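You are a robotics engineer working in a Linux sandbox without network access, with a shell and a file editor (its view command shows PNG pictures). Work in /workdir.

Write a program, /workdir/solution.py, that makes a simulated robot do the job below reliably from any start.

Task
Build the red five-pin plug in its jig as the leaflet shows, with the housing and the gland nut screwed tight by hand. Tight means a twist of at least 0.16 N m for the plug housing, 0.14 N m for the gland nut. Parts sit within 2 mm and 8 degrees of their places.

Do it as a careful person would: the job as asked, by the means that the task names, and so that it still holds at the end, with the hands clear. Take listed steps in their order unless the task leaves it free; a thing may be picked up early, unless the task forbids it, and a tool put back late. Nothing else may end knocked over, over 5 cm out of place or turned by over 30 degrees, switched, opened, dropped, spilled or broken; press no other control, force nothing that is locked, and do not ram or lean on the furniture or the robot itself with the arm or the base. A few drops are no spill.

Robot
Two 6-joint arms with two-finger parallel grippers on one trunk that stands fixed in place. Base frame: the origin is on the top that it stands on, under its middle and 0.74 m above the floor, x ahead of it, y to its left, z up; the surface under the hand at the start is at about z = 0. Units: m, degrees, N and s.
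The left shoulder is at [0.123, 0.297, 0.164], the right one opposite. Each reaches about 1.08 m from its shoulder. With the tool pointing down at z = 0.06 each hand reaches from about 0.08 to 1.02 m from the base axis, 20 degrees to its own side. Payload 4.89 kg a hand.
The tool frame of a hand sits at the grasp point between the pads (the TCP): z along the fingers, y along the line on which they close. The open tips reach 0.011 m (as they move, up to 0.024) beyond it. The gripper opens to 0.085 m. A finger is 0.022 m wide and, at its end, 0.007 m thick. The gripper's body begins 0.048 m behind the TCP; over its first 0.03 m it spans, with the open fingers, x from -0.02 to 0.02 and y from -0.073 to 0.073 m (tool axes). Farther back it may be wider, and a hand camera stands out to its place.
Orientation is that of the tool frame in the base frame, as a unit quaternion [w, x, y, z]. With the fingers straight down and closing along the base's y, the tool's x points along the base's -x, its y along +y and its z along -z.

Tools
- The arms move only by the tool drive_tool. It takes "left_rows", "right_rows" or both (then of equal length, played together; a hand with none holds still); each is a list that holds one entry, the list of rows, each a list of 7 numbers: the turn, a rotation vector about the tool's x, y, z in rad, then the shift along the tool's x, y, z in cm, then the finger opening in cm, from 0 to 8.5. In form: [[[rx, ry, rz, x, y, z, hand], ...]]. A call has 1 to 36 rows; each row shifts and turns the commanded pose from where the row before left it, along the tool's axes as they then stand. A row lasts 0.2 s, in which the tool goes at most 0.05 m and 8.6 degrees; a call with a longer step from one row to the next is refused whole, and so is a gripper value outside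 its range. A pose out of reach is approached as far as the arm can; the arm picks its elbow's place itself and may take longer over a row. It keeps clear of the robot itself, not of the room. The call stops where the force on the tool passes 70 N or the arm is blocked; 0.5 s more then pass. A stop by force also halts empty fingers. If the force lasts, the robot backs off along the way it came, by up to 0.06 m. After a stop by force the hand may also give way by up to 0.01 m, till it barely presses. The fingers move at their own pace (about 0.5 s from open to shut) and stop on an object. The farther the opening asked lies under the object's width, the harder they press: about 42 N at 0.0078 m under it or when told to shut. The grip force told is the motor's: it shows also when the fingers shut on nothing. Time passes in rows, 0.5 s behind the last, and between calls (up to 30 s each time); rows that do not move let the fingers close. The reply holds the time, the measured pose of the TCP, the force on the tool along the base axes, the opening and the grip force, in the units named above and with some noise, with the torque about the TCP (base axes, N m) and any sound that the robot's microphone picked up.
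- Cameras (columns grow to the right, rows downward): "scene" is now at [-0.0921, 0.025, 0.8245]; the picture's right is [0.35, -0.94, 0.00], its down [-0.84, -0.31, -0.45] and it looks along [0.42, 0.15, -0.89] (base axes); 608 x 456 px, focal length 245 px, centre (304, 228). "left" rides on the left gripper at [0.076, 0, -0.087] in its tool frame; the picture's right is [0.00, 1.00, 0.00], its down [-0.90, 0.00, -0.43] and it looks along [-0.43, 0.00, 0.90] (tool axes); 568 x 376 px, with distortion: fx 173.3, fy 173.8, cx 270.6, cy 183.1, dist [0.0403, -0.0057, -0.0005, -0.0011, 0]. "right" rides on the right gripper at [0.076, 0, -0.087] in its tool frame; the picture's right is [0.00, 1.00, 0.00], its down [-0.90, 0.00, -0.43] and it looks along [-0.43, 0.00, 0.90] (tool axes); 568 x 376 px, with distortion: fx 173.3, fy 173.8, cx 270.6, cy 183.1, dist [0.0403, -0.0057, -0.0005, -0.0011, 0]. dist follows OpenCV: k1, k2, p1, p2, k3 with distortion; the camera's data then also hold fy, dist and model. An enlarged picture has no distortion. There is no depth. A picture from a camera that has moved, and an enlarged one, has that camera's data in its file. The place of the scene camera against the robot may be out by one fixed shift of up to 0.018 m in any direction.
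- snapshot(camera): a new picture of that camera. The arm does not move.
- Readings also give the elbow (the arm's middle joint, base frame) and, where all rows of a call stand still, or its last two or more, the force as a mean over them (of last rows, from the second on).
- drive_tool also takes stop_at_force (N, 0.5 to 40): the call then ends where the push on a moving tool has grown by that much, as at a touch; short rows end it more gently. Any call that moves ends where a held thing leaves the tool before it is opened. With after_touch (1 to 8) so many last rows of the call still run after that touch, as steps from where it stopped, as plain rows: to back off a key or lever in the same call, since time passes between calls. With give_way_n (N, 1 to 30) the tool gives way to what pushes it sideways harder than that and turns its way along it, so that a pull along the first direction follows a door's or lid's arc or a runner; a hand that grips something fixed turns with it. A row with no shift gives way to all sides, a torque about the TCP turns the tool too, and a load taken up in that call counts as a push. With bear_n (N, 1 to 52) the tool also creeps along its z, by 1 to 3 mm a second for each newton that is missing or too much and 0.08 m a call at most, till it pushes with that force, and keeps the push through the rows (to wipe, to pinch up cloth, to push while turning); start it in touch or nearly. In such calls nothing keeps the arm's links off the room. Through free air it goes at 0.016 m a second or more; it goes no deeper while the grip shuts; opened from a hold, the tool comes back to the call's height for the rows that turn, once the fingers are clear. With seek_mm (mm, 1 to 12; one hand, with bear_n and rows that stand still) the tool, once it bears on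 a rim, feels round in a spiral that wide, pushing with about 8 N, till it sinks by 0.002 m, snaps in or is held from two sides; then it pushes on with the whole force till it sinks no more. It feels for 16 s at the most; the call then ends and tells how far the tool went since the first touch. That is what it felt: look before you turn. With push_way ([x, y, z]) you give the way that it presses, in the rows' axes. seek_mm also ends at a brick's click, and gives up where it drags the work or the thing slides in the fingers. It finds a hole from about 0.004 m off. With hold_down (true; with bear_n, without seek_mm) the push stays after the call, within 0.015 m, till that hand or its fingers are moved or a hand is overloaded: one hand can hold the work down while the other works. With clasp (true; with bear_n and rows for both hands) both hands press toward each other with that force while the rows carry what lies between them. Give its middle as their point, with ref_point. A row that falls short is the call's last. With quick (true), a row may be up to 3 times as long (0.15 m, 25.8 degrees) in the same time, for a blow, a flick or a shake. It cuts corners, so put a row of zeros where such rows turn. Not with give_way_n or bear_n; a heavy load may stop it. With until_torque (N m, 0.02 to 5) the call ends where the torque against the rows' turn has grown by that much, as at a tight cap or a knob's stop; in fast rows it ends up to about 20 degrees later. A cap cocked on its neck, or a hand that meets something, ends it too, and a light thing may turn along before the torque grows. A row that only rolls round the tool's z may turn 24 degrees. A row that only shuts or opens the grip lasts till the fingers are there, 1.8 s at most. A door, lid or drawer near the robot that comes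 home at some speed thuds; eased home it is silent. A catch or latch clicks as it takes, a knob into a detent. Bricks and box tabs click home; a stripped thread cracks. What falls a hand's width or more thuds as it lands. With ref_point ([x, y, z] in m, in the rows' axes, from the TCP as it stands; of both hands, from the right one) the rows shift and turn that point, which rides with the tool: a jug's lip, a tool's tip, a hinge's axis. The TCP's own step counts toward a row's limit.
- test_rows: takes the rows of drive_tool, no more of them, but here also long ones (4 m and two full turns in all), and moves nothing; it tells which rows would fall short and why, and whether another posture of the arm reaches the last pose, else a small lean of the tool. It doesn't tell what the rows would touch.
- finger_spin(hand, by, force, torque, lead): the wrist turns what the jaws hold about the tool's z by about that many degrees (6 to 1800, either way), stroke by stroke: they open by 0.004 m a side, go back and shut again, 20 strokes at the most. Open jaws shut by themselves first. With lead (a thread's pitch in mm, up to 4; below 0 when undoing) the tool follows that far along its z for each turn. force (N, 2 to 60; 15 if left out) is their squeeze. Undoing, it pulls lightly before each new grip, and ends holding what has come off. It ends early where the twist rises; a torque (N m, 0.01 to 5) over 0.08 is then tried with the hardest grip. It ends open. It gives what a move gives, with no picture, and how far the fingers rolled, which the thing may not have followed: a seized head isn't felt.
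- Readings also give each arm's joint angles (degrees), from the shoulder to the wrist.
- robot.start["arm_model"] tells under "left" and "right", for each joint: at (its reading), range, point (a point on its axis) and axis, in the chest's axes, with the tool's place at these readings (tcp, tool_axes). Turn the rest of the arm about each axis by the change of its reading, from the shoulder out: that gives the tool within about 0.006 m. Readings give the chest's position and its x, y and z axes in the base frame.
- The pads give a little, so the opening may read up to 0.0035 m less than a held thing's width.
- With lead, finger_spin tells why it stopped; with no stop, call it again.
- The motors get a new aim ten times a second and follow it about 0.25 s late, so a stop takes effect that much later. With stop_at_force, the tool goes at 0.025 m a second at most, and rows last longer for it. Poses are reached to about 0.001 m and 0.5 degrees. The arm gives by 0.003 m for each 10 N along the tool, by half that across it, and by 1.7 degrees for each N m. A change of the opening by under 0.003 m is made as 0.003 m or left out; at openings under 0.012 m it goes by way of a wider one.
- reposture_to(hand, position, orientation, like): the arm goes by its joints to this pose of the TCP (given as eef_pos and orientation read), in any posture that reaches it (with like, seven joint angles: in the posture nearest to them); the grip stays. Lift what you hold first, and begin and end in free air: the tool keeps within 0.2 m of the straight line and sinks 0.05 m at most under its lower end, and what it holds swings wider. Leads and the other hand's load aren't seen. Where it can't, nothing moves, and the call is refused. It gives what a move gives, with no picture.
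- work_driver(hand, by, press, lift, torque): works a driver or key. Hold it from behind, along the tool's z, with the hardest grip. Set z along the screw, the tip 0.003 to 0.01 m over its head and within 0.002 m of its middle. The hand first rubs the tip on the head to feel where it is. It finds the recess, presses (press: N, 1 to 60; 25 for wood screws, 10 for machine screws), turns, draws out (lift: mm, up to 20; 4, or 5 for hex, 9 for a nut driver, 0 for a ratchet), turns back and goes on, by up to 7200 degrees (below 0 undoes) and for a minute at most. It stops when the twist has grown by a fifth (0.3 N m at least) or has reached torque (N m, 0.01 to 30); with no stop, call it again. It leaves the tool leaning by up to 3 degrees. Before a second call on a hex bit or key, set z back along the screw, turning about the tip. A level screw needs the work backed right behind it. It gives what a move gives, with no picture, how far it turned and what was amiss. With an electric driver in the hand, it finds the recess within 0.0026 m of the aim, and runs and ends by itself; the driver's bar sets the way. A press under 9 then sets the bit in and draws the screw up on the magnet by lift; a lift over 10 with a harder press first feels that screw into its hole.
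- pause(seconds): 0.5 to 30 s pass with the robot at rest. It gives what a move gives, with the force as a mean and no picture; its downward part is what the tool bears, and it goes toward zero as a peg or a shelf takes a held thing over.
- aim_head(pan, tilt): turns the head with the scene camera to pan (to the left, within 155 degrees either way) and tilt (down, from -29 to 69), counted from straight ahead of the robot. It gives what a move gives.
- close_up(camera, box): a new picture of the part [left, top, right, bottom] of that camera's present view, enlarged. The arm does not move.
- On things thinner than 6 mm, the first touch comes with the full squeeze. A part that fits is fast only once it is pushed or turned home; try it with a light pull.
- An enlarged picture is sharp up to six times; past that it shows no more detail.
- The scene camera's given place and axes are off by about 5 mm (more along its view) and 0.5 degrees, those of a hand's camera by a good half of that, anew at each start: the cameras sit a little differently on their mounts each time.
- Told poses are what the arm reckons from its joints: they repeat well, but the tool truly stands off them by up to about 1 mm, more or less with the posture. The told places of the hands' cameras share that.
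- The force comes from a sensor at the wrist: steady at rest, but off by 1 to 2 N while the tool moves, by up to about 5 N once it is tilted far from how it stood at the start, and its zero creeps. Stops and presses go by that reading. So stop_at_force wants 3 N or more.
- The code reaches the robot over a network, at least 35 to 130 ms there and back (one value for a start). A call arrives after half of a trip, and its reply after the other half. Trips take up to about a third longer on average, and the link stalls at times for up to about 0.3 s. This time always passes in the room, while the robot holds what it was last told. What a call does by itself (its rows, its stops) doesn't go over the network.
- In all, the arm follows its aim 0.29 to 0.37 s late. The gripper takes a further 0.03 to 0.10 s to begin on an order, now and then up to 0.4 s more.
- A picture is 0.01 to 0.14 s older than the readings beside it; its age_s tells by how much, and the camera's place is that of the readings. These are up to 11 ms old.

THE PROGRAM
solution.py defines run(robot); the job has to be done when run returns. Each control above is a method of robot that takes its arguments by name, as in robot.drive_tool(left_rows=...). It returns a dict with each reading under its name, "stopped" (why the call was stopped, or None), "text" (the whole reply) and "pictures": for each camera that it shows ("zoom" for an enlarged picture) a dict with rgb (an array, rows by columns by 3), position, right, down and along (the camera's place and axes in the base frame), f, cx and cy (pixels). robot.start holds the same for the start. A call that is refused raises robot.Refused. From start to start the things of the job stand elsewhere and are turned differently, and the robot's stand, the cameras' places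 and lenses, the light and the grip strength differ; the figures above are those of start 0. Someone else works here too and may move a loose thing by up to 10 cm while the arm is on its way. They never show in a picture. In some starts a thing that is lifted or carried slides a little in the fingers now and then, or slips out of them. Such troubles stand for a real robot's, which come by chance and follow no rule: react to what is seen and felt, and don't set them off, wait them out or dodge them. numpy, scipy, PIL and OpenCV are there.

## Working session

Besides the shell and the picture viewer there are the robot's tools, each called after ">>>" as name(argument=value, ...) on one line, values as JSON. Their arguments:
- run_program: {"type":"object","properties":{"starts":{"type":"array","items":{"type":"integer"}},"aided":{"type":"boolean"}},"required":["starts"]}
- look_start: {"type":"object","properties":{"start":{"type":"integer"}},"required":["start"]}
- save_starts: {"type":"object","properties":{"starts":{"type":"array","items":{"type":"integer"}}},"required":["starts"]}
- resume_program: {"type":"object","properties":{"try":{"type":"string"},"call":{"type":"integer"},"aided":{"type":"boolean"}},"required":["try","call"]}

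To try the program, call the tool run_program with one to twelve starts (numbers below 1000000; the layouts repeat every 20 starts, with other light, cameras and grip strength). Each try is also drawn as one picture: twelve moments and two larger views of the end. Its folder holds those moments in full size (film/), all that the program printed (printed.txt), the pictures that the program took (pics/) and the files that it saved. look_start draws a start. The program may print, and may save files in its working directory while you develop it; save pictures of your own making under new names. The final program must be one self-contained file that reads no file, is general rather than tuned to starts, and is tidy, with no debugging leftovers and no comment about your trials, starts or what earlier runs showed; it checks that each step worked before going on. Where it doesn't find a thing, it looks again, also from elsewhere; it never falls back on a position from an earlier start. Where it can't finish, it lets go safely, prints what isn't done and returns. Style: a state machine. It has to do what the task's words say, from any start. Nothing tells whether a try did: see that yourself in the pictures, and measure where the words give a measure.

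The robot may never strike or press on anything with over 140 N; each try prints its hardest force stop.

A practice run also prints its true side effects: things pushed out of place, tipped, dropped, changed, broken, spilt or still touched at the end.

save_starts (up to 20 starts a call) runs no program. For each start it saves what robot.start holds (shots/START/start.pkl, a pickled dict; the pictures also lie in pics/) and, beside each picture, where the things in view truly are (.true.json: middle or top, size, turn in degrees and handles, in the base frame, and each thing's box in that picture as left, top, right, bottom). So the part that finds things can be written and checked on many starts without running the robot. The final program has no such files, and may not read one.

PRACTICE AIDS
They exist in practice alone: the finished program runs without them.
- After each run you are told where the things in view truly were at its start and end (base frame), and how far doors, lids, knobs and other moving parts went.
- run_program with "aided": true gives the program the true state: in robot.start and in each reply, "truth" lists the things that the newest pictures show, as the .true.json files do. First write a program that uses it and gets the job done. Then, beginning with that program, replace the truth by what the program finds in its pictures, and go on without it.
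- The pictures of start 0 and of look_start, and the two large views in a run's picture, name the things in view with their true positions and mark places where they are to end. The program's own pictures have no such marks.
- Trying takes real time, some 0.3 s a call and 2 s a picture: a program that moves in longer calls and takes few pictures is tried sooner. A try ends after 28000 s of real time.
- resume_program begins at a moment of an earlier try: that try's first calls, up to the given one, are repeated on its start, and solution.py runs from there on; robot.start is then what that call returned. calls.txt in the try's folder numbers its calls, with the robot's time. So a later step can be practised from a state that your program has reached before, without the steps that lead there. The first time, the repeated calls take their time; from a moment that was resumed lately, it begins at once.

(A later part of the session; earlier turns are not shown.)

```bash
cd /workdir; sed -n 1,340p src/f_job.py
```

```text
# ---------------------------------------------------------------- the steps


@dataclass
class Step:
    """One step of the leaflet. Heights count from the jig's floor to the part's foot."""

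    shape: Shape
    base: Shape             # what it is put on
    seat: float             # its height when fitted
    caught: float           # below this height it may be let go
    tips: float             # how far above its foot the fingertips hold it
    width: float            # between the pads
    squeeze: float = 0.0    # the opening asked for
    aside: float = 0.0      # from its axis to the middle of the grip
    leans: tuple = (0, 15, 30, 45)
    hole: int = None        # of the shroud
    lead: float = 0.0       # of its thread
    twist: float = 0.0      # N m, to which it is tightened

    def grasp(self, spin, pitch, side=1):
        """The hand's pose in the part's frame; a leaning hand holds it near the pads' lower corner."""
        along = np.clip(pitch / 4, -7, 7)
        height = self.tips + (11 - abs(along)) * abs(np.sin(np.radians(pitch)))
        return (turn(z=spin) @ shift(0, side * self.aside, height) @ turn(y=pitch)
                @ shift(-along, 0, finger_reach(self.width)) @ FINGERS_DOWN)

    def grips(self, pitch):
        """Hand poses in the part's frame that hold it on its waist with some point of the pads, the firmest first."""
        low, high = self.shape.waist
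        heights = dict.fromkeys([(low + high) / 2, max((low + high) / 2, high - 5)])
        return [shift(0, side * self.aside, height) @ turn(y=pitch) @ shift(-along, 0, finger_reach(self.width) - depth) @ FINGERS_DOWN
                for along, depth in ((0, 10), (5, 6), (-5, 6), (0, 3), (8.5, 2.5), (-8.5, 2.5))
                for height in heights for side in ((1, -1) if self.aside else (1,))]


STEPS = [
    Step(SHROUD, JIG, seat=0, caught=2, tips=28, width=56),
    Step(GASKET, SHROUD, seat=37, caught=54.5, tips=1, width=4.2, aside=26, leans=(0, 30, 45)),
    Step(EARTH_PIN, SHROUD, seat=4, caught=38, tips=59, width=11, hole=0),
    *(Step(THIN_PIN, SHROUD, seat=4, caught=38, tips=59, width=8.6, hole=hole) for hole in (2, 3, 1, 4)),
    Step(RETAINER, SHROUD, seat=53, caught=56, tips=3.5, width=45),
    Step(HOUSING, SHROUD, seat=43, caught=52, tips=18, width=56.8, lead=3, twist=0.3),
    Step(SEAL, HOUSING, seat=97, caught=100, tips=10.5, width=20.5, squeeze=17),
    Step(RING, HOUSING, seat=106, caught=109, tips=4.5, width=26.6),
    Step(NUT, HOUSING, seat=98, caught=107, tips=8, width=36.7, lead=2, twist=0.26),
]

# ---------------------------------------------------------------- the job


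class Job:
    """The state machine: each state is a method that returns the next one."""

    HIGH = 380.0
    CARRY = 85.0
    HEADINGS = range(-105, 106, 15)

    def __init__(self, robot):
        self.robot = robot
        self.left, self.right = self.arms = [Arm(robot, side) for side in ("left", "right")]
        self.arm = None
        self.bench = Bench()
        self.jig = None
        self.todo = list(STEPS)
        self.fitted = []
        self.target = self.choice = self.grasp = None
        self.held = self.place = None
        self.begin_step()

    def begin_step(self):
        self.tries, self.tight = {}, False
        self.last_seen, self.fallen, self.viewpoints, self.leads = None, False, [], []

    def run(self):
        state = self.raise_hands
        try:
            while state:
                state = state()
        except (Trouble, self.robot.Refused) as trouble:
            self.give_up(trouble)

    # -------- helpers

    @property
    def step(self):
        return self.todo[0]

    def count(self, what, most):
        """Counts a try within the present step, and gives up after too many."""
        self.tries[what] = self.tries.get(what, 0) + 1
        if self.tries[what] > most:
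            raise Trouble(f"too many tries to {what}")
        return self.tries[what]

    def assembly(self, arm):
        """The jig and the fitted parts as (shape, pose), where this arm sees them."""
        jig = self.jig if arm.jig is None else arm.jig
        return [(JIG, jig)] + [(shape, jig @ frame) for shape, frame in self.fitted]

    def assembly_top(self, arm):
        return max(frame[2, 3] + shape.height for shape, frame in self.assembly(arm))

    def seat(self, arm):
        """Where the present part belongs."""
        step = self.step
        base = [frame for shape, frame in self.assembly(arm) if shape is step.base][0]
        place = HOLE_SPOTS[step.hole] if step.hole is not None else (0, 0)
        return at_height(base @ shift(*place), arm.jig[2, 3] + step.seat)

    def obstacles(self, arm):
        return np.vstack([self.bench.obstacles(), *(apply(frame, shape.shell) for shape, frame in self.assembly(arm))])

    def arms_for(self, point):
        return self.arms if point[1] > self.jig[1, 3] + 90 else self.arms[::-1]

    def use(self, arm):
        """Makes this the working arm, and takes the other one out of its way."""
        if self.arm not in (arm, None):
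            self.park(self.arm)
        self.arm = arm

    def park(self, arm):
        self.travel(arm, pointing_down(340, self.jig[1, 3] + arm.sign * 380, 330))

    def way(self, arm, start, end, held=None):
        """Up, across and down from one pose to another, clear of all that stands on the bench."""
        floor = max(self.CARRY, self.assembly_top(arm) + 12)
        load = np.zeros((1, 3)) if held is None else apply(held, self.step.shape.shell)
        frames = [between(start, end, share) for share in np.linspace(0, 1, 11)]
        hang = max(frame[2, 3] - min(lowest(frame, 12), apply(frame, load)[:, 2].min()) for frame in frames)
        height = max(start[2, 3], end[2, 3], floor + hang)
        if any(arm.room(at_height(frame, height), arm.gap, self.bench.leaflet) <= 0 for frame in frames[1:-1]):
            height = max(height, self.HIGH)
        return [*arm.way_round(at_height(start, height), at_height(end, height)), end]

    def travel(self, arm, target, opening=None):
        if apart(arm.aim, target) < 15 and abs(arm.yaw - heading(target)) < 10:
            return arm.move(target, opening=opening)
        return arm.move(*self.way(arm, arm.aim, target, self.held), opening=opening)

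    def view_of(self, arm, point, size, height, ahead=50.0, spin=0.0):
        """Takes a picture of a point from the first viewpoint that is free and in reach."""
        self.use(arm)
        obstacles = np.vstack([self.obstacles(arm), self.bench.ground(point, self.jig)])
        for yaw, pitch in product((0, -40, 40, -80, 80), (0, 15, 30, 45)):
            tool = standing(*point, spin + yaw) @ turn(y=pitch) @ shift(ahead, 0, height) @ FINGERS_DOWN
            tool = at_height(tool, max(tool[2, 3], self.CARRY))
            beyond_shoulder = np.linalg.norm(origin(tool @ CAMERA)[:2] - arm.foot) > 215
            if abs(spin + yaw) < 115 and beyond_shoulder and arm.room(tool, 85, obstacles) > 10 \
                    and arm.can_reach(self.way(arm, arm.aim, tool)) and self.travel(arm, tool, opening=85):
                return arm.look(point, size)
        return None

    def missing_shapes(self):
        return list(dict.fromkeys(step.shape for step in self.todo))

    def best_sighting(self):
        return next((sighting for sighting in self.bench.loose if sighting.shape is self.step.shape), None)

    # -------- getting ready

    def raise_hands(self):
        for arm in self.arms:
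            arm.move(pointing_down(*origin(arm.aim)[:2], self.HIGH), opening=85)
        for arm in self.arms[::-1] if self.left.aim[1, 3] < 200 else self.arms:
            if not arm.move(pointing_down(340, arm.sign * 380, self.HIGH)):
                raise Trouble("an arm is blocked")
        return self.find_jig

    def find_jig(self):
        for arm, x, y in ((self.right, 260, 50), (self.right, 260, -150), (self.left, 260, 250), (self.left, 340, 50)):
            arm.move(pointing_down(x + 40, y, self.HIGH))
            view = arm.look([x, y, 0], 400)
            self.bench.record(view)
            for _, frame in spot(view, JIG, shift(z=JIG.FLOOR), 0.7)[:4]:
                frame, support = measure(view, JIG, frame, 6.0)
                if support > 0.5:
                    self.jig, self.arm = frame, arm
                    self.left.wall = self.right.wall = frame[0, 3] + self.bench.WALL
                    self.park(self.left if arm is self.right else self.right)
                    return self.calibrate_cameras
            arm.move(pointing_down(340, arm.sign * 380, self.HIGH))
        raise Trouble("the jig is not to be seen")

    def calibrate_cameras(self):
        """Finds for each camera how it sits on its mount, and where its arm has the jig."""
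        self.count("calibrate the cameras", 4)
        arm = next(arm for arm in (self.arm, *self.arms) if arm.jig is None)
        self.use(arm)
        middle, views = origin(self.jig), []
        self.travel(arm, pointing_down(*middle[:2], 130), opening=85)
        for yaw, ahead, pitch in ((0, 0, 0), (70, 0, 0), (70, 55, 0), (-70, 55, 0), (-70, 0, 0), (0, 0, 30)):
            tool = standing(*middle[:2], 95, yaw) @ shift(ahead) @ turn(y=pitch) @ FINGERS_DOWN
            if arm.can_reach([tool]) and arm.move(tool, settle=2):
                views.append(arm.look(middle + 6 * UP, 125))
        if len(views) >= 4:
            mount, jig, misfit = calibrate(views, self.jig)
            if misfit < 0.25:
                arm.mount, arm.jig = mount, best_turn(views[0], JIG, jig, JIG.SECTOR)
                self.jig = arm.jig
                for point in self.tiles(arm):
                    self.take_stock(point, 300)
        return self.calibrate_cameras if any(arm.jig is None for arm in self.arms) else self.search

    def tiles(self, arm):
        """The middles of the pictures that cover an arm's side of the station."""
        x, y, _ = origin(self.jig)
        return [np.array([x + ahead, y + (260 if arm is self.left else -170), 0]) for ahead in (110, -90)]

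    def take_stock(self, point, size, spin=0.0):
        view = self.view_of(self.arms_for(point)[0], point, size, min(size + 10, 340), spin=spin)
        if view:
            self.bench.survey(view, self.missing_shapes(), self.jig)
        return view

    # -------- fetching a part

    def plan_search(self):
        """Where to look: where the part was last, among the parts like it, and all over the station."""
        attempt = self.count("find it", 12)
        views = [(point, 300) for arm in self.arms for point in self.tiles(arm)]
        alike = [origin(frame) for _, shape, frame in self.bench.loose if shape.colour == self.step.shape.colour == BRASS]
        if alike:
            views.insert(0, (np.median(alike, axis=0) + 50 * UP, 130))
        if self.last_seen is not None:
            views = [(self.last_seen, 330)] + sorted(views, key=lambda view: np.linalg.norm(view[0] - self.last_seen))
        return [(*view, (0, 60, -60)[(attempt - 1) % 3]) for view in views]

    def search(self):
        """Looks for the present part, a picture at a time; after one round also for one that has fallen over."""
        if self.leads:
            return self.examine
        if self.best_sighting():
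            self.viewpoints = []
            return self.approach
        self.viewpoints = self.viewpoints or self.plan_search()
        view = self.take_stock(*self.viewpoints.pop(0))
        if view and self.fallen:
            self.leads = self.bench.leads(view, self.step.shape, self.assembly(self.arm))
        self.fallen = self.fallen or not (self.viewpoints or self.best_sighting())
        return self.search

    def placings(self, arm, held):
        """Hand poses that put the held part on its seat, the easiest first."""
        seat = self.seat(arm)
        tool = seat @ inverse(held)
        spins = [0] if self.step.shape.keyed else [yaw - heading(tool) for yaw in self.HEADINGS]
        tools = [seat @ turn(z=spin) @ inverse(held) for spin in spins]
        obstacles = np.vstack([self.bench.obstacles(), self.bench.ground(origin(seat), self.jig)])
        return self.roomiest(arm, tools, obstacles)

    def roomiest(self, arm, tools, obstacles):
        """Those of the hand poses that are free, the easiest first."""
        tools = [tool for tool in tools if abs(heading(tool)) < 115]
        rooms = [min(arm.room(tool, self.step.width + 14, obstacles), 20) for tool in tools]
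        order = np.argsort([abs(heading(tool)) - 10 * room for tool, room in zip(tools, rooms)])
        return [tools[index] for index in order if rooms[index] > 0]

    def hover(self, tool, frame):
        """A pose above a grasp from which the part is seen well."""
        return at_height(tool, max(tool[2, 3] + 30, frame[2, 3] + self.step.shape.height + 50, self.CARRY + 15))

    def plan(self, sighting):
        """Chooses the arm, and returns the grasp in reach that has the most room and leans least."""
        step, frame = self.step, sighting.frame
        obstacles = self.obstacles(self.arm)
        obstacles = obstacles[np.linalg.norm(obstacles - origin(frame), axis=1) < 90 + 2 * obstacles[:, 2]]
        options = []
        for yaw, pitch, side in product(self.HEADINGS, step.leans, (1, -1) if step.aside else (1,)):
            grasp = step.grasp(yaw - bearing(frame[:3, 0]), pitch, side)
            room = clearance(frame @ grasp, step.width + 14, obstacles)
            last = heading(self.seat(self.arm) @ grasp) if step.shape.keyed else 0
            if room > 0.5 and abs(last) < 110:
                cost = 15 * max(0, 5 - room) + pitch + (abs(yaw) + abs(last)) / 8 + max(abs(yaw), abs(last)) / 20
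                for rank, arm in enumerate(self.arms_for(origin(frame))):
                    choice = (arm.side, yaw, pitch, side)
                    options.append((cost + 70 * rank + 12 * self.tries.get(choice, 0), choice, arm, grasp))
        for _, self.choice, arm, grasp in sorted(options, key=lambda option: option[0]):
            tool, held = frame @ grasp, inverse(grasp)
            if np.linalg.norm((tool @ [0, 0, -240, 1])[:2] - arm.foot) < 200:
                continue
            hover = self.hover(tool, frame)
            spare = shift(*(8 * unit(arm.foot - origin(tool)[:2])), -3) @ tool
            for place in self.placings(arm, held)[:1]:
                self.use(arm)
                if arm.can_reach([*self.way(arm, arm.aim, hover), spare, *self.way(arm, tool, place, held)]):
                    return grasp
        return None

    def approach(self):
        """Goes above the part and looks at it, until it is found where the plan had it."""
        self.count("get at it", 20)
        self.target = target = self.best_sighting()
        self.last_seen = origin(at_height(target.frame, 0))
        self.grasp = self.plan(target)
        if self.grasp is None:
            return self.doubt()
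        arm, shape = self.arm, target.shape
        if not self.travel(arm, self.hover(target.frame @ self.grasp, target.frame), opening=85):
            return self.approach
        view = arm.look(apply(target.frame, shape.plain.middle), max(2 * shape.radius, shape.height, 45) + 35)
        self.bench.forget(target)
        rivals = [other for other in self.missing_shapes() if other.colour == shape.colour]
        seen = [new for new in self.bench.survey(view, rivals, self.jig) if new.shape is shape]
        if not seen:
            return self.search
        found = min(seen, key=lambda new: apart(new.frame, target.frame))
        spin = wrap(bearing(found.frame[:3, 0]) - bearing(target.frame[:3, 0]))
        if apart(found.frame, target.frame) > 5 or abs(spin) > 10:
            return self.approach
        self.target = found
        return self.pick

    def holds(self):
        return self.arm.gap > self.step.squeeze + 1.5

    def lower_onto(self, tool, on_floor):
        """Brings the open fingers round the part; where they come close to the floor, they feel for it."""
        arm = self.arm
        way = origin(tool) - origin(arm.aim)
        if not on_floor:
            return not arm.feel(way, 6, step=4) and arm.miss(tool) < 3
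        if arm.feel(way - 6 * unit(way), 6, step=4):
            return False
        if arm.feel((6 + on_floor) * unit(way), 3, step=1.2):
            return arm.tool[2, 3] < tool[2, 3] + 1.5 and arm.move(shift(*-unit(way)) @ arm.aim)
        return arm.miss(tool) < 3 + min(on_floor, 2)

    def take(self, tool, above, spare, on_floor):
        """Goes down from above and grips; backs out again unless the fingers shut on the part's width."""
        arm, step = self.arm, self.step
        self.count(self.choice, 8)
        arm.move_exactly(above, opening=step.width + spare, settle=2)
        if self.lower_onto(tool, on_floor) and abs(arm.grip(step.squeeze) - step.width) < 2.2:
            self.bench.forget(self.target)
            self.place = tool
            return True
        arm.grip(step.width + spare)
        arm.move(above)
```

```bash
cd /workdir; sed -n 341,660p src/f_job.py; cat dev/hook.py dev/force.py
```

```text
        return False

    def pick(self):
        attempt = self.count("pick it up", 12)
        tool = self.target.frame @ self.grasp
        if self.take(tool, at_height(tool, self.arm.aim[2, 3]), 14, 7 * (self.step.tips < 2)):
            self.held = inverse(self.grasp)
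            return self.carry
        return self.approach if attempt % 3 else self.doubt()

    # -------- recovering a part that has fallen

    def doubt(self):
        """Has the part that was aimed at looked at closely."""
        self.bench.forget(self.target)
        self.leads = [apply(self.target.frame, self.step.shape.middle)]
        return self.examine

    def let_go_at(self, point):
        """Forgets where the present part is, but for a guess."""
        self.held, self.last_seen, self.fallen, self.viewpoints = None, point * [1, 1, 0], True, []
        self.bench.loose = [sighting for sighting in self.bench.loose if sighting.shape is not self.step.shape]

    def lost(self):
        print(f"{self.step.shape.name}: slipped out of the fingers")
        arm = self.arm
        arm.accept_pose()
        self.let_go_at((origin(self.place) + 2 * origin(arm.aim)) / 3)
        return self.inspect if apart(arm.aim, self.jig) < 60 else self.search

    def examine(self):
        """Looks from three sides at what may be the part, and finds how it lies."""
        self.count("make it out", 30)
        point, shape = self.leads.pop(0), self.step.shape
        size, height = max(2 * shape.radius, shape.height) + 60, max(100, self.assembly_top(self.arm) + 50 - point[2])
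        arm = self.arms_for(point)[0]
        views = [self.view_of(arm, point, size, height, ahead, spin) for ahead, spin in ((0, 60), (100, 0), (0, -60))]
        views = [view for view in views if view]
        found = fit_fallen(views, shape, point, self.assembly(arm)) if len(views) > 1 else Sighting(0, shape, None)
        if found.score < 1.5:
            return self.search
        middle = shift(*apply(found.frame, shape.middle))
        self.bench.loose = [other for other in self.bench.loose if apart(other.frame, middle) > other.shape.radius]
        self.target, self.leads, self.viewpoints = found, [], []
        floor = self.bench.floor_height(shape, found.frame)
        if tilt(found.frame) < 6 and abs(found.frame[2, 3] - floor) < 3 and apart(found.frame, self.jig) > 45:
            upright = Sighting(3, shape, measure(views[-1], shape, standing(*origin(middle)[:2], floor), 2.0)[0])
            if self.plan(upright) is not None:
                self.bench.loose.insert(0, upright)
                return self.approach
        return self.retrieve

    def rescues(self, frame):
        """Grasps for a part in any attitude, each with the tilt at which it can be set down: the best first."""
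        step, shape = self.step, self.step.shape
        obstacles = np.vstack([self.obstacles(self.arm), self.bench.ground(origin(frame), self.jig)])
        floor = apply(frame, np.vstack([circle(shape.radius, height)[0] for height in shape.waist]))[:, 2].min()
        options = []
        for spin, pitch in product(range(0, 360, 15), range(-180, 180, 10)):
            hand = frame @ turn(z=spin) @ turn(y=pitch) @ FINGERS_DOWN
            roll, lean = abs(np.degrees(np.arcsin(hand[2, 1]))), 180 - tilt(hand)
            if roll > 32 or lean > 76 or abs(heading(hand)) > 112:
                continue
            for (rank, grip), arm in product(enumerate(step.grips(pitch)), self.arms):
                tool = frame @ turn(z=spin) @ grip
                slopes = [slope for slope in (0, shape.side, -shape.side, 180) if abs(wrap(pitch + slope)) < 76 and (
                    lowest(shape.resting(slope) @ grip, step.width) > -1.5 or isinstance(shape, Pin) and not slope)]
                room = arm.room(tool, step.width + 9, obstacles) if slopes and lowest(tool, step.width) > floor + 0.5 else 0
                choice = (arm.side, round(heading(tool) / 40), round(pitch / 40), round(spin / 20))
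                cost = (15 * max(0, 5 - room) + lean ** 2 / 150 + roll + abs(heading(tool)) / 10 + 3 * rank
                        + 15 * self.arms_for(origin(frame)).index(arm) + 30 * self.tries.get(choice, 0))
                options += [(cost + wrap(pitch + slope) ** 2 / 150 + abs(slope), choice, arm, tool, grip, slope)
                            for slope in slopes if room > 0.5]
        return [option[1:] for option in sorted(options, key=lambda option: option[0])]

    def resting_places(self, arm, grip, slope):
        """Hand poses that set the part down on free mat, where one that lies can be stood up from. Pins go to their seat."""
        step, shape = self.step, self.step.shape
        if isinstance(shape, Pin) and not slope:
            return self.placings(arm, inverse(grip))[:4]
        standing_up = [turn(z=90 - 90 * sign) @ step.grips(12.5 - sign * slope / 2)[0] for sign in (1, -1)]
        places = []
        for point in self.bench.free_spots(self.jig):
            obstacles = np.vstack([self.obstacles(arm), self.bench.ground(point, self.jig)])
            frames = [standing(*point, yaw) @ shape.resting(slope) for yaw in range(-90, 91, 30)]
            frames = [frame for frame in frames if slope in (0, 180) or self.roomiest(arm, frame @ standing_up, obstacles)]
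            places += self.roomiest(arm, [frame @ grip for frame in frames], obstacles)[:1]
        return sorted(places, key=lambda tool: apart(tool, self.jig) - min(np.linalg.norm(origin(tool)[:2] - arm.foot), 400))[:4]

    def retrieve(self):
        """Takes the fallen part with a leaning hand, so that turning the hand sets it upright, or nearer to that."""
        self.count("retrieve it", 10)
        shape, axis = self.step.shape, self.target.frame[:3, 2]
        middle = apply(self.target.frame, shape.middle)
        frame = standing(*middle, bearing(axis)) @ turn(y=tilt(self.target.frame)) @ shift(*-shape.middle)
        frame = shift(z=max(0, self.bench.floor_height(shape, shift(*middle)) - apply(frame, shape.points)[:, 2].min())) @ frame
        tried = set()
        for self.choice, arm, tool, grip, slope in self.rescues(frame):
            if (self.choice, slope) in tried:
                continue
            tried.add((self.choice, slope))
            above = shift(*(shape.radius + 25) * unit(UP - tool[2, 1] * tool[:3, 1])) @ tool
            self.use(arm)
            way_in = [*self.way(arm, arm.aim, above), tool]
            places = self.resting_places(arm, grip, slope) if arm.can_reach(way_in) else []
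            place = next((place for place in places if arm.can_reach(way_in + self.way(arm, tool, place, inverse(grip)))), None)
            if place is None:
                continue
            if not (self.travel(arm, above, opening=85) and self.take(tool, above, 9, 1.0)):
                break
            self.held = inverse(arm.tool) @ tool @ inverse(grip)
            if isinstance(shape, Pin) and not slope:
                return self.carry
            self.place = place
            return self.set_down
        self.let_go_at(middle)
        return self.search

    def set_down(self):
        """Sets the held part down at the place chosen for that, or else where it came from, and lets go."""
        arm, step, place = self.arm, self.step, self.place
        above = shift(z=45 if isinstance(step.shape, Pin) else 12) @ place
        arm.move(*self.way(arm, arm.aim, above, self.held), settle=2)
        if not self.holds():
            return self.lost
        arm.feel(origin(place) - 3 * UP - origin(arm.aim), 4, step=2)
        point = apply(arm.tool @ self.held, step.shape.middle)
        arm.grip(step.width + 14)
        arm.move(shift(z=step.shape.radius + 40) @ arm.aim)
        self.let_go_at(point)
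        return self.search

    # -------- fitting it

    def carry(self):
        """Brings the part above its seat."""
        self.count("carry it", 20)
        arm = self.arm
        lift = max(self.assembly_top(arm) + 20, self.CARRY) - self.seat(arm)[2, 3]
        ways = ([*self.way(arm, arm.aim, shift(z=lift) @ tool, self.held), tool] for tool in self.placings(arm, self.held))
        way = next((way for way in ways if arm.can_reach(way)), None)
        if way is None:
            return self.set_down
        arrived = arm.move(*way[:-1], settle=2)
        if not self.holds():
            return self.lost
        return self.line_up if arrived else self.carry

    def line_up(self):
        """Measures how the part sits in the fingers."""
        arm, step, shape = self.arm, self.step, self.step.shape
        view = arm.look(apply(arm.tool @ self.held, shape.middle), max(2 * shape.radius, 0.8 * shape.height) + 25)
        frame, pads = view.tool @ self.held, view.tool @ shift(z=finger_reach(step.width) - 4)
        fits = [fit_pose([view], shape, frame, freedom + [4 * shape.keyed], pivot=pads, tries=4000)
                for freedom in ([2, 1, 3, 1.5, 3], [6, 1.5, 9, 3, 14])]
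        frame, support = fits[int(fits[1][1] > fits[0][1] + 0.03)]
        self.held = inverse(view.tool) @ frame
        return self.insert

    def foot_height(self):
        return (self.arm.tool @ self.held)[2, 3] - self.arm.jig[2, 3]

    def insert(self):
        """Lowers the part until it touches, and tells by its height whether it went in."""
        attempt = self.count("fit it", 12)
        arm, step, hover = self.arm, self.step, self.arm.aim
        tool = min(self.placings(arm, self.held), key=lambda tool: abs(heading(tool) - arm.yaw), default=None)
        if tool is None or attempt % 6 == 0:
            return self.set_down
        if attempt > 2:
            tool = shift(*apply(turn(z=137 * attempt), [0.9, 0, 0])) @ tool
        entry = self.assembly_top(arm) + 4 - self.seat(arm)[2, 3]
        arm.move(shift(z=entry + 8) @ tool, step=10, settle=0)
        arm.move_exactly(shift(z=entry) @ tool, step=10, settle=0)
        depth = entry + 3
        if step.hole is not None:
            tips = apply(arm.aim, [(x, 0, finger_reach(step.width)) for x in (-11, 11)])
            depth = min(depth, tips[:, 2].min() - self.assembly_top(arm) - 2.5)
        touched = arm.feel(-depth * UP, 4, step=2.5)
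        if touched and self.holds() and self.foot_height() > step.caught and not step.aside:
            arm.seek(2 if attempt < 3 else 4, 8)
        if not self.holds():
            return self.lost
        if self.foot_height() < step.caught:
            return self.release
        arm.move(at_height(arm.aim, hover[2, 3]), settle=2)
        return self.line_up if self.holds() else self.lost

    def release(self):
        arm, step = self.arm, self.step
        if step.aside:
            arm.move(shift(z=1) @ arm.aim, settle=0)
        arm.grip(step.width + (9 if step.aside else 13))
        self.held = None
        if step.lead and tilt(arm.aim) > 177:
            return self.screw
        self.withdraw()
        return self.screw if step.lead else self.inspect

    def top_with_part(self):
        return max(self.seat(self.arm)[2, 3] + self.step.shape.height, self.assembly_top(self.arm))

    def withdraw(self):
        arm = self.arm
        arm.move(at_height(arm.aim, max(arm.aim[2, 3] + 10, self.top_with_part() + 45)), settle=0)

    def get_round(self):
        """Brings the upright, open hand round the part on its thread; backs out if a finger lands on it."""
        arm, step = self.arm, self.step
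        x, y, z = origin(self.seat(arm))
        tool = pointing_down(x, y, z + 6 + step.tips + finger_reach(step.width), np.clip(arm.yaw, -105, 105))
        arm.move_exactly(at_height(tool, max(arm.aim[2, 3], tool[2, 3])), opening=step.width + 13, settle=0)
        if arm.aim[2, 3] > tool[2, 3] + 3 and arm.feel(origin(tool) - origin(arm.aim), 6, step=4):
            self.withdraw()
            return False
        return True

    def screw(self):
        """Turns the part home by hand, until the wrist feels that it is tight."""
        self.count("tighten it", 6)
        arm, step = self.arm, self.step
        if not self.get_round():
            return self.doubt()
        self.tight = any("rose to the torque" in arm.spin(angle, step.lead, step.twist) for angle in (1500, 400))
        self.withdraw()
        return self.inspect

    def unscrew(self):
        """Takes a part that went tight too soon off its thread, to start it anew."""
        self.count("start its thread", 3)
        arm, step = self.arm, self.step
        self.tight = False
        if not self.get_round():
            return self.doubt()
        if not any("has come off" in arm.spin(-1200, -step.lead, 3 * step.twist) for _ in range(3)):
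            self.withdraw()
            return self.inspect
        arm.grip(step.squeeze)
        self.held = inverse(step.grasp(0, 0))
        return self.carry

    def find_on_seat(self, view):
        """How the present part lies on its seat, level or cocked: its pose and the share of its edges found."""
        shape, seat, assembly = self.step.shape, self.seat(self.arm), self.assembly(self.arm)
        guesses = [(seat, 1.5, 1.5), (seat, 8, 6)]
        if not isinstance(shape, Pin):
            guesses += [(shift(z=7) @ seat @ turn(x, y), 4, 6) for x, y, _ in circle(12, 0, 8)[0]]
        fits = [fit_pose([view], shape, guess, [1.5, 1.5, rise, lean, lean, 4 * shape.keyed], assembly)
                for guess, rise, lean in guesses]
        colours = [0 if isinstance(shape, Pin) else match_colours(view, shape, frame)[0] for frame, _ in fits]
        return fits[np.argmax([support + 0.5 * colour - 0.005 * tilt(frame) for (frame, support), colour in zip(fits, colours)])]

    def inspect(self):
        """Looks whether the part sits where it belongs, from a second side if in doubt."""
        self.count("see it seated", 20)
        arm, step = self.arm, self.step
        shape, seat = step.shape, self.seat(arm)
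        middle = apply(seat, UP * shape.height * 0.7)
        yaw, self.target = np.clip(arm.yaw, -60, 60), Sighting(0, shape, seat)
        for yaw in (yaw, yaw - np.copysign(60, yaw)):
            self.travel(arm, pointing_down(*middle[:2], self.top_with_part() + 45, yaw), opening=85)
            view = arm.look(middle, max(2 * shape.radius, 30) + 30)
            frame, support = self.find_on_seat(view)
            seated = -2 < frame[2, 3] - seat[2, 3] < 2.4 and tilt(frame) < 4 and apart(frame, seat) < 2.5
            if support > 0.52 and seated and (self.tight or not step.lead):
                frame, _ = fit_pose([view], shape, seat, [1.5, 1.5, 0, 0, 0, 4 * shape.keyed], self.assembly(arm))
                return self.next_step(inverse(arm.jig) @ frame)
            if support > max(0.52, self.target.score) and frame[2, 3] > seat[2, 3] - 2:
                self.target = Sighting(support, shape, frame)
        if not self.target.score:
            self.let_go_at(origin(seat))
            return self.search
        if self.tight:
            return self.unscrew
        if step.lead:
            return self.screw if tilt(self.target.frame) < 8 else self.doubt()
        return self.press if self.count("press it home", 9) % 4 else self.doubt()

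    def press(self):
        """Presses the high side of a part down with one finger of the open hand, first on top, then at its rim."""
        arm, shape, opening = self.arm, self.step.shape, 70.0
        seat, high = self.seat(arm), bearing(-self.target.frame[:3, 2])
        outward = apply(turn(z=high), [1, 0, 0])
        for inset in (7.0, 2.5):
            tip = origin(seat) + (shape.radius - inset - opening / 2) * outward + shape.height * UP
            tool = pointing_down(*tip + finger_reach(opening) * UP, wrap(2 * high - 180) / 2)
            above = at_height(tool, self.top_with_part() + finger_reach(opening) + 10)
            arm.move(at_height(above, arm.aim[2, 3]), opening=opening)
            arm.move_exactly(above)
            arm.feel(origin(tool) - UP - origin(arm.aim), 5, step=2.5)
            arm.move(shift(*3 * outward + UP) @ arm.aim, shift(*3 * outward) @ above)
        return self.inspect

    def next_step(self, place):
        print(f"{self.step.shape.name}: fitted")
        self.fitted.append((self.todo.pop(0).shape, place))
        self.begin_step()
        return self.search if self.todo else self.finish

    # -------- ending

    def finish(self):
        self.park(self.arm)
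        print("The plug is built.")

    def give_up(self, trouble):
        """Puts down what is held, takes the hand away and tells what is left to do."""
        try:
            if self.held is not None:
                self.set_down()
            if self.arm:
                self.arm.move(at_height(self.arm.aim, self.HIGH), opening=85)
        except self.robot.Refused as refusal:
            print(f"The hand could not be taken away: {refusal}")
        print(f"Stopped: {trouble}. Not done: {', '.join(step.shape.name for step in self.todo)}.")


def run(robot):
    Job(robot).run()


# ======== development hook ========
import pickle, time, traceback, sys, os
np.set_printoptions(precision=1, suppress=True, linewidth=200)
LOG = open('log.txt', 'w', buffering=1); T0 = time.time(); G = dict(n=0, pic=0, truth={}, quiet=0)
def log(*a): print(*a, file=LOG)
def desc(f): return '%s yaw %.1f tilt %.1f' % (origin(f), bearing(f[:3, 0]), tilt(f))
class Spy:
    def __init__(s, r): s.r = r; s.start = r.start; s.Refused = r.Refused
    def __getattr__(s, name):
        def call(**k):
            try: r = getattr(s.r, name)(**k)
            except s.r.Refused as e: log('   REFUSED', name, e); raise
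            G['n'] += 1; G['reply'] = r
            if name == 'test_rows':
                if 'fall short' in r['text']: G['short'] = G.get('short', 0) + 1
                return r
            if name == 'close_up': G['picture'] = r['pictures']['zoom']
            else:
                h = k.get('hand') or ('left' if 'left_rows' in k else 'right')
                extra = [l for l in r['text'].split('\n') if not l.startswith(('left', 'right', 'time', 'chest', 'head', 'stopped', 'truth', 'stops so far'))]
                log('   #%d %.0fs %s %s' % (G['n'], r['time_s'], name[:5], h[0]), np.array(r[h + '_eef_pos']) * 1000, 'gap %.1f' % (r[h + '_finger_gap'] * 1000),
                    'F', r[h + '_wrist_force'], 'Tz', r[h + '_torque'][2], (r['stopped'] or '').replace('the commanded pose now lies on the row', '').replace('the force on the tool changed by as much as was asked', 'TOUCH')[:150], str(extra)[:200] if extra else '')
            if name == 'close_up': G['now'] = r.get('truth') or []
            return r
        return call
_look = Arm.look
def look(self, point, size):
    v = _look(self, point, size); G['pic'] += 1; v.id = G['pic']
    pickle.dump(dict(picture=G['picture'], tcp=origin(self.tool), gap=self.gap, mount=self.mount, truth=G['now'], jig=self.jig, held=G['job'].held), open('p%03d.pkl' % v.id, 'wb'))
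    log('   picture p%03d' % v.id, 'at', np.array(point))
    for t in G['now']:
        key = (t['name'], tuple(t['centre']), t.get('tilt'))
        if key not in G['truth']:
            G['truth'][key] = 1; log('      TRUE', t['name'], np.array(t['centre']) * 1000, 'yaw', t.get('yaw'), 'tilt', t.get('tilt'), t.get('foot_top_z'))
    return v
Arm.look = look
def quiet(f):
    def g(*a, **k):
        G['quiet'] += 1
        try: return f(*a, **k)
        finally: G['quiet'] -= 1
    return g
_fit = fit_pose
def fit_pose(views, shape, frame, freedom, *a, **k):
    f, s = _fit(views, shape, frame, freedom, *a, **k)
    if not G['quiet']: log('      fit', shape.name, list(freedom), 'moved', origin(f) - origin(frame), '->', desc(f), 'support %.2f' % s)
    return f, s
measure = quiet(measure)
_cal = quiet(calibrate)
def calibrate(views, jig):
    r = _cal(views, jig); log('      mount', r[0].round(2).tolist(), desc(r[1]), 'misfit %.2f' % r[2]); return r
_survey = quiet(Bench.survey)
def survey(self, *a, **k):
    r = _survey(self, *a, **k)
    for x in r: log('      seen', x.shape.name, '%.2f' % x.score, desc(x.frame))
    return r
Bench.survey = survey
_plan = Job.plan
def plan(self, *a, **k):
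    r = _plan(self, *a, **k)
    if r is None: log('      plan none lean X'); return r
    t = a[0].frame @ r; log('      plan', self.arm.side, 'heading %.0f lean %.0f' % (heading(t), 180 - tilt(t)), 'shorts', G.pop('short', 0)); return r
Job.plan = plan
_move = Arm.move
def move(self, *t, **k):
    r = _move(self, *t, **k); e = inverse(t[-1]) @ self.tool
    log('      miss', origin(self.tool) - origin(t[-1]), '%.1f deg' % np.linalg.norm(rotation_vector(e)), '' if r else 'FAILED'); return r
Arm.move = move
Job.DEFAULTS = dict(tight=False, choice=None, place=None, last_seen=None, fallen=False, viewpoints=[], leads=[])
_ff = quiet(fit_fallen)
def fit_fallen(views, shape, *a):
    r = _ff(views, shape, *a); log('      fallen %.2f' % r.score, apply(r.frame, shape.middle), 'tilt %.1f toward %.0f' % (tilt(r.frame), bearing(r.frame[:3, 2]))); return r
_leads = Bench.leads
def leads(self, *a):
    r = _leads(self, *a); log('      leads', np.array(r).round().tolist()); return r
Bench.leads = leads
def hd(t): return '%s h %.0f pitch %.0f roll %.0f' % (origin(t), heading(t), np.degrees(np.arcsin(-t[2, 0] * -1)), np.degrees(np.arcsin(t[2, 1])))
_take = Job.take
def take(self, tool, *a):
    log('      take', self.arm.side, hd(tool), 'shorts', G.pop('short', 0)); return _take(self, tool, *a)
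Job.take = take
_sd = Job.set_down
def sd(self):
    f = self.place @ self.held; log('      place', hd(self.place), 'part tilt %.0f' % tilt(f)); return _sd(self)
Job.set_down = sd
_fos = quiet(Job.find_on_seat)
def fos(self, v):
    f, s = _fos(self, v); log('      on seat', origin(f) - origin(self.seat(self.arm)), 'tilt %.1f high %.0f support %.2f' % (tilt(f), bearing(-f[:3, 2]), s)); return f, s
Job.find_on_seat = fos
SH = {v.name: v for v in (JIG, SHROUD, GASKET, EARTH_PIN, THIN_PIN, RETAINER, HOUSING, SEAL, RING, NUT)}
def snap(job, name):
    class P(pickle.Pickler):
        def persistent_id(s, o):
            if isinstance(o, Shape): return ('shape', o.name)
            if isinstance(o, Step): return ('step', [i for i, x in enumerate(STEPS) if x is o][0])
            if isinstance(o, Sighting): return ('sighting', (o.score, o.shape.name, o.frame))
            if isinstance(o, Arm): return ('arm', o.side)
    arms = {a.side: {k: ({x: y for x, y in v.items() if x != 'pictures'} if k == 'reply' else v) for k, v in vars(a).items() if k != 'robot'} for a in job.arms}
    for d in arms.values(): d['lens'] = dict(d['lens'], rgb=np.zeros(d['lens']['rgb'].shape[:2] + (0,)))
    P(open('s%03d.pkl' % G['n'], 'wb')).dump((name, {k: v for k, v in vars(job).items() if k not in ('robot', 'bench', 'raise_hands')}, {k: v for k, v in vars(job.bench).items() if k != 'cells'}, arms, G['pic']))
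def restore(robot, path):
    arms = {s: Arm.__new__(Arm) for s in ('left', 'right')}; seen = {}
    class U(pickle.Unpickler):
        def persistent_load(s, p):
            k, v = p
            if k == 'sighting': return seen.setdefault(v[2].tobytes(), Sighting(v[0], SH[v[1]], v[2]))
            return SH[v] if k == 'shape' else STEPS[v] if k == 'step' else arms[v]
    name, j, b, a, G['pic'] = U(open(path, 'rb')).load()
    for s in arms: vars(arms[s]).update(a[s], robot=robot); vars(arms[s]).setdefault('winding', a[s].get('yaw')); vars(arms[s]).setdefault('wall', j['jig'][0, 3] + Bench.WALL if j['jig'] is not None else np.inf)
    job = Job.__new__(Job); vars(job).update(getattr(Job, 'DEFAULTS', {})); vars(job).update(j, robot=robot, bench=Bench()); vars(job.bench).update(b)
    G['n'] = int(path[-7:-4]); return job, name
RESUME = None
def state(name):
    f = getattr(Job, name)
    def g(self, *a):
        log('%s [%s] #%d real %.0f cpu %.0f' % (name.upper(), self.todo[0].shape.name if self.todo else '', G['n'], time.time() - T0, time.process_time())); snap(self, name); return f(self, *a)
    setattr(Job, name, g)
for n in 'raise_hands find_jig calibrate_cameras search approach pick carry line_up insert release screw inspect press unscrew lost finish give_up set_down examine retrieve'.split():
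    if hasattr(Job, n): state(n)
_print = print
def print(*a, **k):
    if 'file' not in k:
        log('>>', *a)
        if str(a[0]).endswith('fitted'): return
    _print(*a, **k)
def run(robot):
    if RESUME:
        job, name = restore(Spy(robot), RESUME[0]); job.raise_hands = getattr(job, RESUME[1] or name)
    else: job = Job(Spy(robot))
    G['job'] = job
    try: job.run()
    except Exception: log(traceback.format_exc()); _print(traceback.format_exc()[-400:])
    _print('real %.0f s, pictures %d' % (time.time() - T0, G['pic']))
def _carry(self):
    arm = self.arm
    seed = int(abs(self.robot.start['left_eef_pos'][0] * 1e4 + self.robot.start['pictures']['scene']['f'] * 100))
    rnd = G.setdefault('rnd', np.random.default_rng(seed))
    n = len(self.fitted)
    if G.get('step') == n or rnd.random() > DROP[n]: G['step'] = n; return _real_carry(self)
    G['step'] = n; shape = self.step.shape
    lift = max(self.assembly_top(arm) + 20, self.CARRY) - self.seat(arm)[2, 3]
    way = self.way(arm, arm.aim, shift(z=lift) @ self.placings(arm, self.held)[0], self.held)
    if rnd.random() < NEAR:
        entry = self.assembly_top(arm) + 4 - self.seat(arm)[2, 3]
        p = shift(*rnd.normal(0, 5, 2), min(lift, entry + rnd.uniform(3, 30))) @ self.placings(arm, self.held)[0]
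        arm.move(*way, p @ turn(y=rnd.normal(0, 6), x=rnd.normal(0, 4))); arm.grip(85); arm.move(shift(z=30) @ p)
    elif rnd.random() < TUMBLE and shape not in (GASKET, RETAINER) and not isinstance(shape, Pin):
        p = between(way[0], way[-1], rnd.uniform(0.3, 0.7))
        arm.move(way[0], shift(z=25) @ p @ turn(y=rnd.choice([-40, 40]), x=rnd.uniform(-30, 30))); arm.grip(85)
        arm.move(shift(z=25) @ p)
    else:
        rows = [row for t in way for row in arm.rows_to(t, 35, 8)] + arm.rest_rows(2)
        k = int(rnd.integers(3, len(rows) - 1)); arm.opening = 85
        rows = rows[:k + 2]
        for r in rows[k:]: r[6] = 8.5
        arm.drive(rows); arm.accept_pose()
    arm.grip(self.step.squeeze); log('FORCED drop')
    return self.lost
DROP = [.6, .6, .5, .3, .3, .3, .3, .6, .6, .6, .6, .6]; TUMBLE = .4; NEAR = .5
_real_carry = Job.carry; Job.carry = _carry
```

```bash
cd /workdir; cat dev/t18.py dev/t20.py dev/st.py dev/off.py dev/sub.py; cat lg.sh tk.sh
```

```text
exec(open('/workdir/dev/dr.py').read())
Job.DEFAULTS = dict(tight=False, choice=None, place=None, last_seen=None, fallen=False, viewpoints=[], leads=[])
def hd(t): return '%s h%.0f p%.0f r%.0f' % (origin(t).round().astype(int), heading(t), np.degrees(np.arcsin(t[2, 0])), np.degrees(np.arcsin(t[2, 1])))
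from multiprocessing import Pool
def one(i):
    d=DROPS[i]; sh=d['shape']; V=pics(d)
    jobs=[j for j,p in states(d['run'].split('/')[-1],'PICK') if j.step.shape is sh]; j=jobs[0]
    j.bench.loose=[s for s in j.bench.loose if s.shape is not sh or isinstance(sh,Pin)]
    j.fitted=j.fitted if j.fitted else [(SHROUD,np.eye(4))]*isinstance(sh,Pin)
    f=fit_fallen(V[2:],sh,d['c'],[]).frame
    middle=apply(f,sh.middle); frame = standing(*middle, bearing(f[:3,2])) @ turn(y=tilt(f)) @ shift(*-sh.middle)
    frame = shift(z=max(0, j.bench.floor_height(sh, shift(*middle)) - apply(frame, sh.points)[:, 2].min())) @ frame
    t=time.time(); R=j.rescues(frame); t1=time.time()-t; out='%d %s %d u%.0f n%d %.0fs'%(i,sh.name[:6],d['tilt'],bearing(f[:3,2]),len(R),t1)
    for k,(choice,arm,tool,grip,slope) in enumerate(R[:30]):
        t=time.time(); P=j.resting_places(arm,grip,slope)
        if P: out+=' #%d %s %s slope %d -> %s %.1fs'%(k,arm.side[0],hd(tool),slope,hd(P[0]),time.time()-t); break
    return out
cv2.setNumThreads(1)
for o in Pool(2).map(one,[int(a) for a in sys.argv[1:]]): print(o)
exec(open('/workdir/dev/st.py').read())
def hd(t): return '%s h%.0f p%.0f r%.0f' % (origin(t).round().astype(int), heading(t), np.degrees(np.arcsin(t[2, 0])), np.degrees(np.arcsin(t[2, 1])))
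for run,name,c,tl,to in (('028_start10','gasket',(291.6,12.5,57),52,123),('028_start13','thin pin',(242.3,-45,30),29,84)):
    j=[j for j,p in states(run,'EXAMINE') if j.step.shape.name==name][2]; sh=j.step.shape
    frame=standing(*c,to)@turn(y=tl)@shift(*-sh.middle)
    R=j.rescues(frame); print(name,len(R))
    for k,(choice,arm,tool,grip,slope) in enumerate(R[:4]):
        P=j.resting_places(arm,grip,slope); print('  ',arm.side,hd(tool),slope,'room %.1f'%arm.room(tool,j.step.width+9,j.obstacles(arm)),hd(P[0]) if P else None)
exec(open('/workdir/dev/off.py').read())
import re
os.makedirs('/tmp/x',exist_ok=True); os.chdir('/tmp/x')
SH = {v.name: v for v in (JIG, SHROUD, GASKET, EARTH_PIN, THIN_PIN, RETAINER, HOUSING, SEAL, RING, NUT)}
_h=open('/workdir/dev/hook.py').read(); G={}
exec(_h[_h.index('def restore'):_h.index('RESUME = None')])
def states(run,name):
    run=glob.glob('/workdir/runs/'+run)[0]; L=open(run+'/log.txt').read().split('\n')
    for i,l in enumerate(L):
        if l.startswith(name+' '):
            n=int(re.search(r'#(\d+)',l).group(1)); pics=[]
            for m in L[i+1:]:
                if re.match('[A-Z]',m): break
                if 'picture p' in m: pics.append(run+'/'+m.split()[1]+'.pkl')
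            yield restore(None,run+'/s%03d.pkl'%n)[0],pics
import sys,glob,pickle,time,os
for n in ('a_base','b_shapes','c_vision','d_arm','e_bench','f_job'): exec(open(f'/workdir/src/{n}.py').read())
np.set_printoptions(precision=2,suppress=True,linewidth=200)
NAMES={'plug shroud':SHROUD,'plug housing':HOUSING,'gland nut':NUT,'pin retainer':RETAINER,'gasket':GASKET,'cable seal':SEAL,'clamp ring':RING,'thick earth pin':EARTH_PIN,'thin pin':THIN_PIN}
def load(f,mount=None,gap=85):
    d=pickle.load(open(f,'rb'))
    if 'picture' in d: v=View(d['picture'],d['tcp'],d['gap'],d.get('mount',np.zeros(6)) if mount is None else mount); v.raw=d['picture']['rgb']
    else: v=View(d,d['tcp']*1000,gap,np.zeros(6) if mount is None else mount); v.raw=d['rgb']
    v.d=d; return v
PAL=np.array([[0,0,0],[0,120,0],[0,0,255],[255,128,0],[200,0,0],[255,255,0],[40,40,40],[255,255,255]],np.uint8)
def show(v,items=(),sc=1.5,txt='',crop=None):
    im=cv2.resize(v.raw,None,fx=sc,fy=sc,interpolation=cv2.INTER_CUBIC)
    for sh,fr in items:
        e=Edges(v,sh,fr,.5)
        if not len(e.points): continue
        w=e.match(np.zeros(len(e.points)),.2)[0]
        for u,q in zip((e.pixels+.5)*sc-.5,w): cv2.circle(im,(int(u[0]*16),int(u[1]*16)),13,(0,255,255) if q>.4 else (255,0,255),-1,cv2.LINE_AA,4)
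    cv2.putText(im,txt,(4,14),0,.45,(255,255,0),1); return im
def sheet(ims,cols,name='/workdir/v.png'):
    H=max(i.shape[0] for i in ims)+2; W=max(i.shape[1] for i in ims)+2
    ims=[np.pad(i,((0,H-i.shape[0]),(0,W-i.shape[1]),(0,0))) for i in ims]
    while len(ims)%cols: ims.append(ims[0]*0)
    cv2.imwrite(name,np.vstack([np.hstack(ims[i:i+cols]) for i in range(0,len(ims),cols)])[:,:,::-1])
def conv(x):
    x=np.array(x); m=inverse(CAMERA)@shift(*(origin(CAMERA)+x[:3]))@turn(*x[3:])@pose(rotation=CAMERA[:3,:3]); return np.r_[origin(m),rotation_vector(m)]
M2={'left':conv([0.843,0.305,-3.33,-0.48,0.012,0.106]),'right':conv([-0.646,0.272,3.709,0.179,0.006,-0.032])}
def resp(v,P,T):
    if not hasattr(v,'gx'): v.gx=cv2.Sobel(v.rgb,cv2.CV_32F,1,0,ksize=1)/2; v.gy=cv2.Sobel(v.rgb,cv2.CV_32F,0,1,ksize=1)/2
    u=v.project(P); t=unit(v.project(P+.05*T)-u); g=u.astype(np.float32).reshape(-1,u.shape[-2],2); t=t.reshape(g.shape)
    G=np.linalg.norm(cv2.remap(v.gx,g,None,cv2.INTER_CUBIC)*t[...,1:]-cv2.remap(v.gy,g,None,cv2.INTER_CUBIC)*t[...,:1],axis=-1)
    return (G/(G+10)).reshape(u.shape[:-1])
def rimscan(items,sh,w=1.6,quiet=False):
    g=np.arange(-w,w+.01,.1); DR,DZ=np.meshgrid(g,g,indexing='ij'); maps=[]
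    groups={}
    for r,z,mid in sh.rims: groups.setdefault((round(r,2),round(z,2),bool(np.any(mid))),[]).append(mid)
    for (r,z,_),mids in groups.items():
        S=0;N=0
        for mid in mids:
          for v,fr in items:
            P,T=circle(r,z,60,mid); ok=v.sees(apply(fr,P),[(sh,fr)])
            if sh is JIG: ok&=(P[:,0]<0)|(abs(P[:,1])>5)
            if ok.sum()<2: continue
            o=np.cross(T,UP)[ok]; Q=P[ok]+DR.reshape(-1,1,1)*o+DZ.reshape(-1,1,1)*UP
            S=S+resp(v,apply(fr,Q),T[ok]@fr[:3,:3].T).sum(1); N+=ok.sum()
        if N<10: print('  rim',r,z,'unseen'); continue
        S=(S/N).reshape(DR.shape); mx=cv2.dilate(S,np.ones((5,5))); pk=sorted([(S[i,j],r+g[i],z+g[j]) for i,j in zip(*np.nonzero(S==mx))])[::-1][:2]
        print('  rim',r,z,'n',N,'here %.2f'%S[len(g)//2,len(g)//2],' '.join('(%.1f,%.1f)%.2f'%(a,b,s) for s,a,b in pk))
def sub(f,a,b):
    f='/workdir/src/'+f
    import glob; f=glob.glob(f+'*')[0]
    s=open(f).read(); assert s.count(a)==1,(f,a,s.count(a)); open(f,'w').write(s.replace(a,b))
def cut(f,a,b,new):
    import glob; f=glob.glob('/workdir/src/'+f+'*')[0]
    s=open(f).read(); assert s.count(a)==1,(f,a,s.count(a)); i=s.index(a); j=s.index(b,i+1) if b else len(s); open(f,'w').write(s[:i]+new+s[j:])
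#!/bin/sh
# lg.sh run from to [n]
sed -n "/$2/,/$3/p" /workdir/runs/$1*/log.txt | grep -v "miss .*deg $\|tier\|tower\|tray\|holder\|leaflet\|screwdr" | sed 's/ real.*//; s/; the commanded.*//; s/.s line, as far.*//; s/^ *//; s/ Tz -*0.0[0-9]*//' | cut -c1-${5:-150} | head -${4:-60}
#!/bin/sh
# tk.sh run part : retrieves in short
awk -v p="$2" '/^[A-Z_]+ \[/{on=index($0,"["p)>0; st=$1} on&&/TRUE/&&index($0,p){print} on&&/fallen|  take|  place|FORCED|slipped/{print} on&&st=="RETRIEVE"&&/^   #/&&(/TOUCH/||/stopped/){print} on&&st=="RETRIEVE"&&/^   #/{g=$0; sub(/.*gap /,"",g); sub(/ .*/,"",g); if(g+0<84&&g!=lg)printf "g%s ",g; lg=g}' /workdir/runs/$1/log.txt | sed 's/; .s line.*//; s/ Tz.*row/ row/; s/  */ /g; s/(.* hand)//' | cut -c1-140
```

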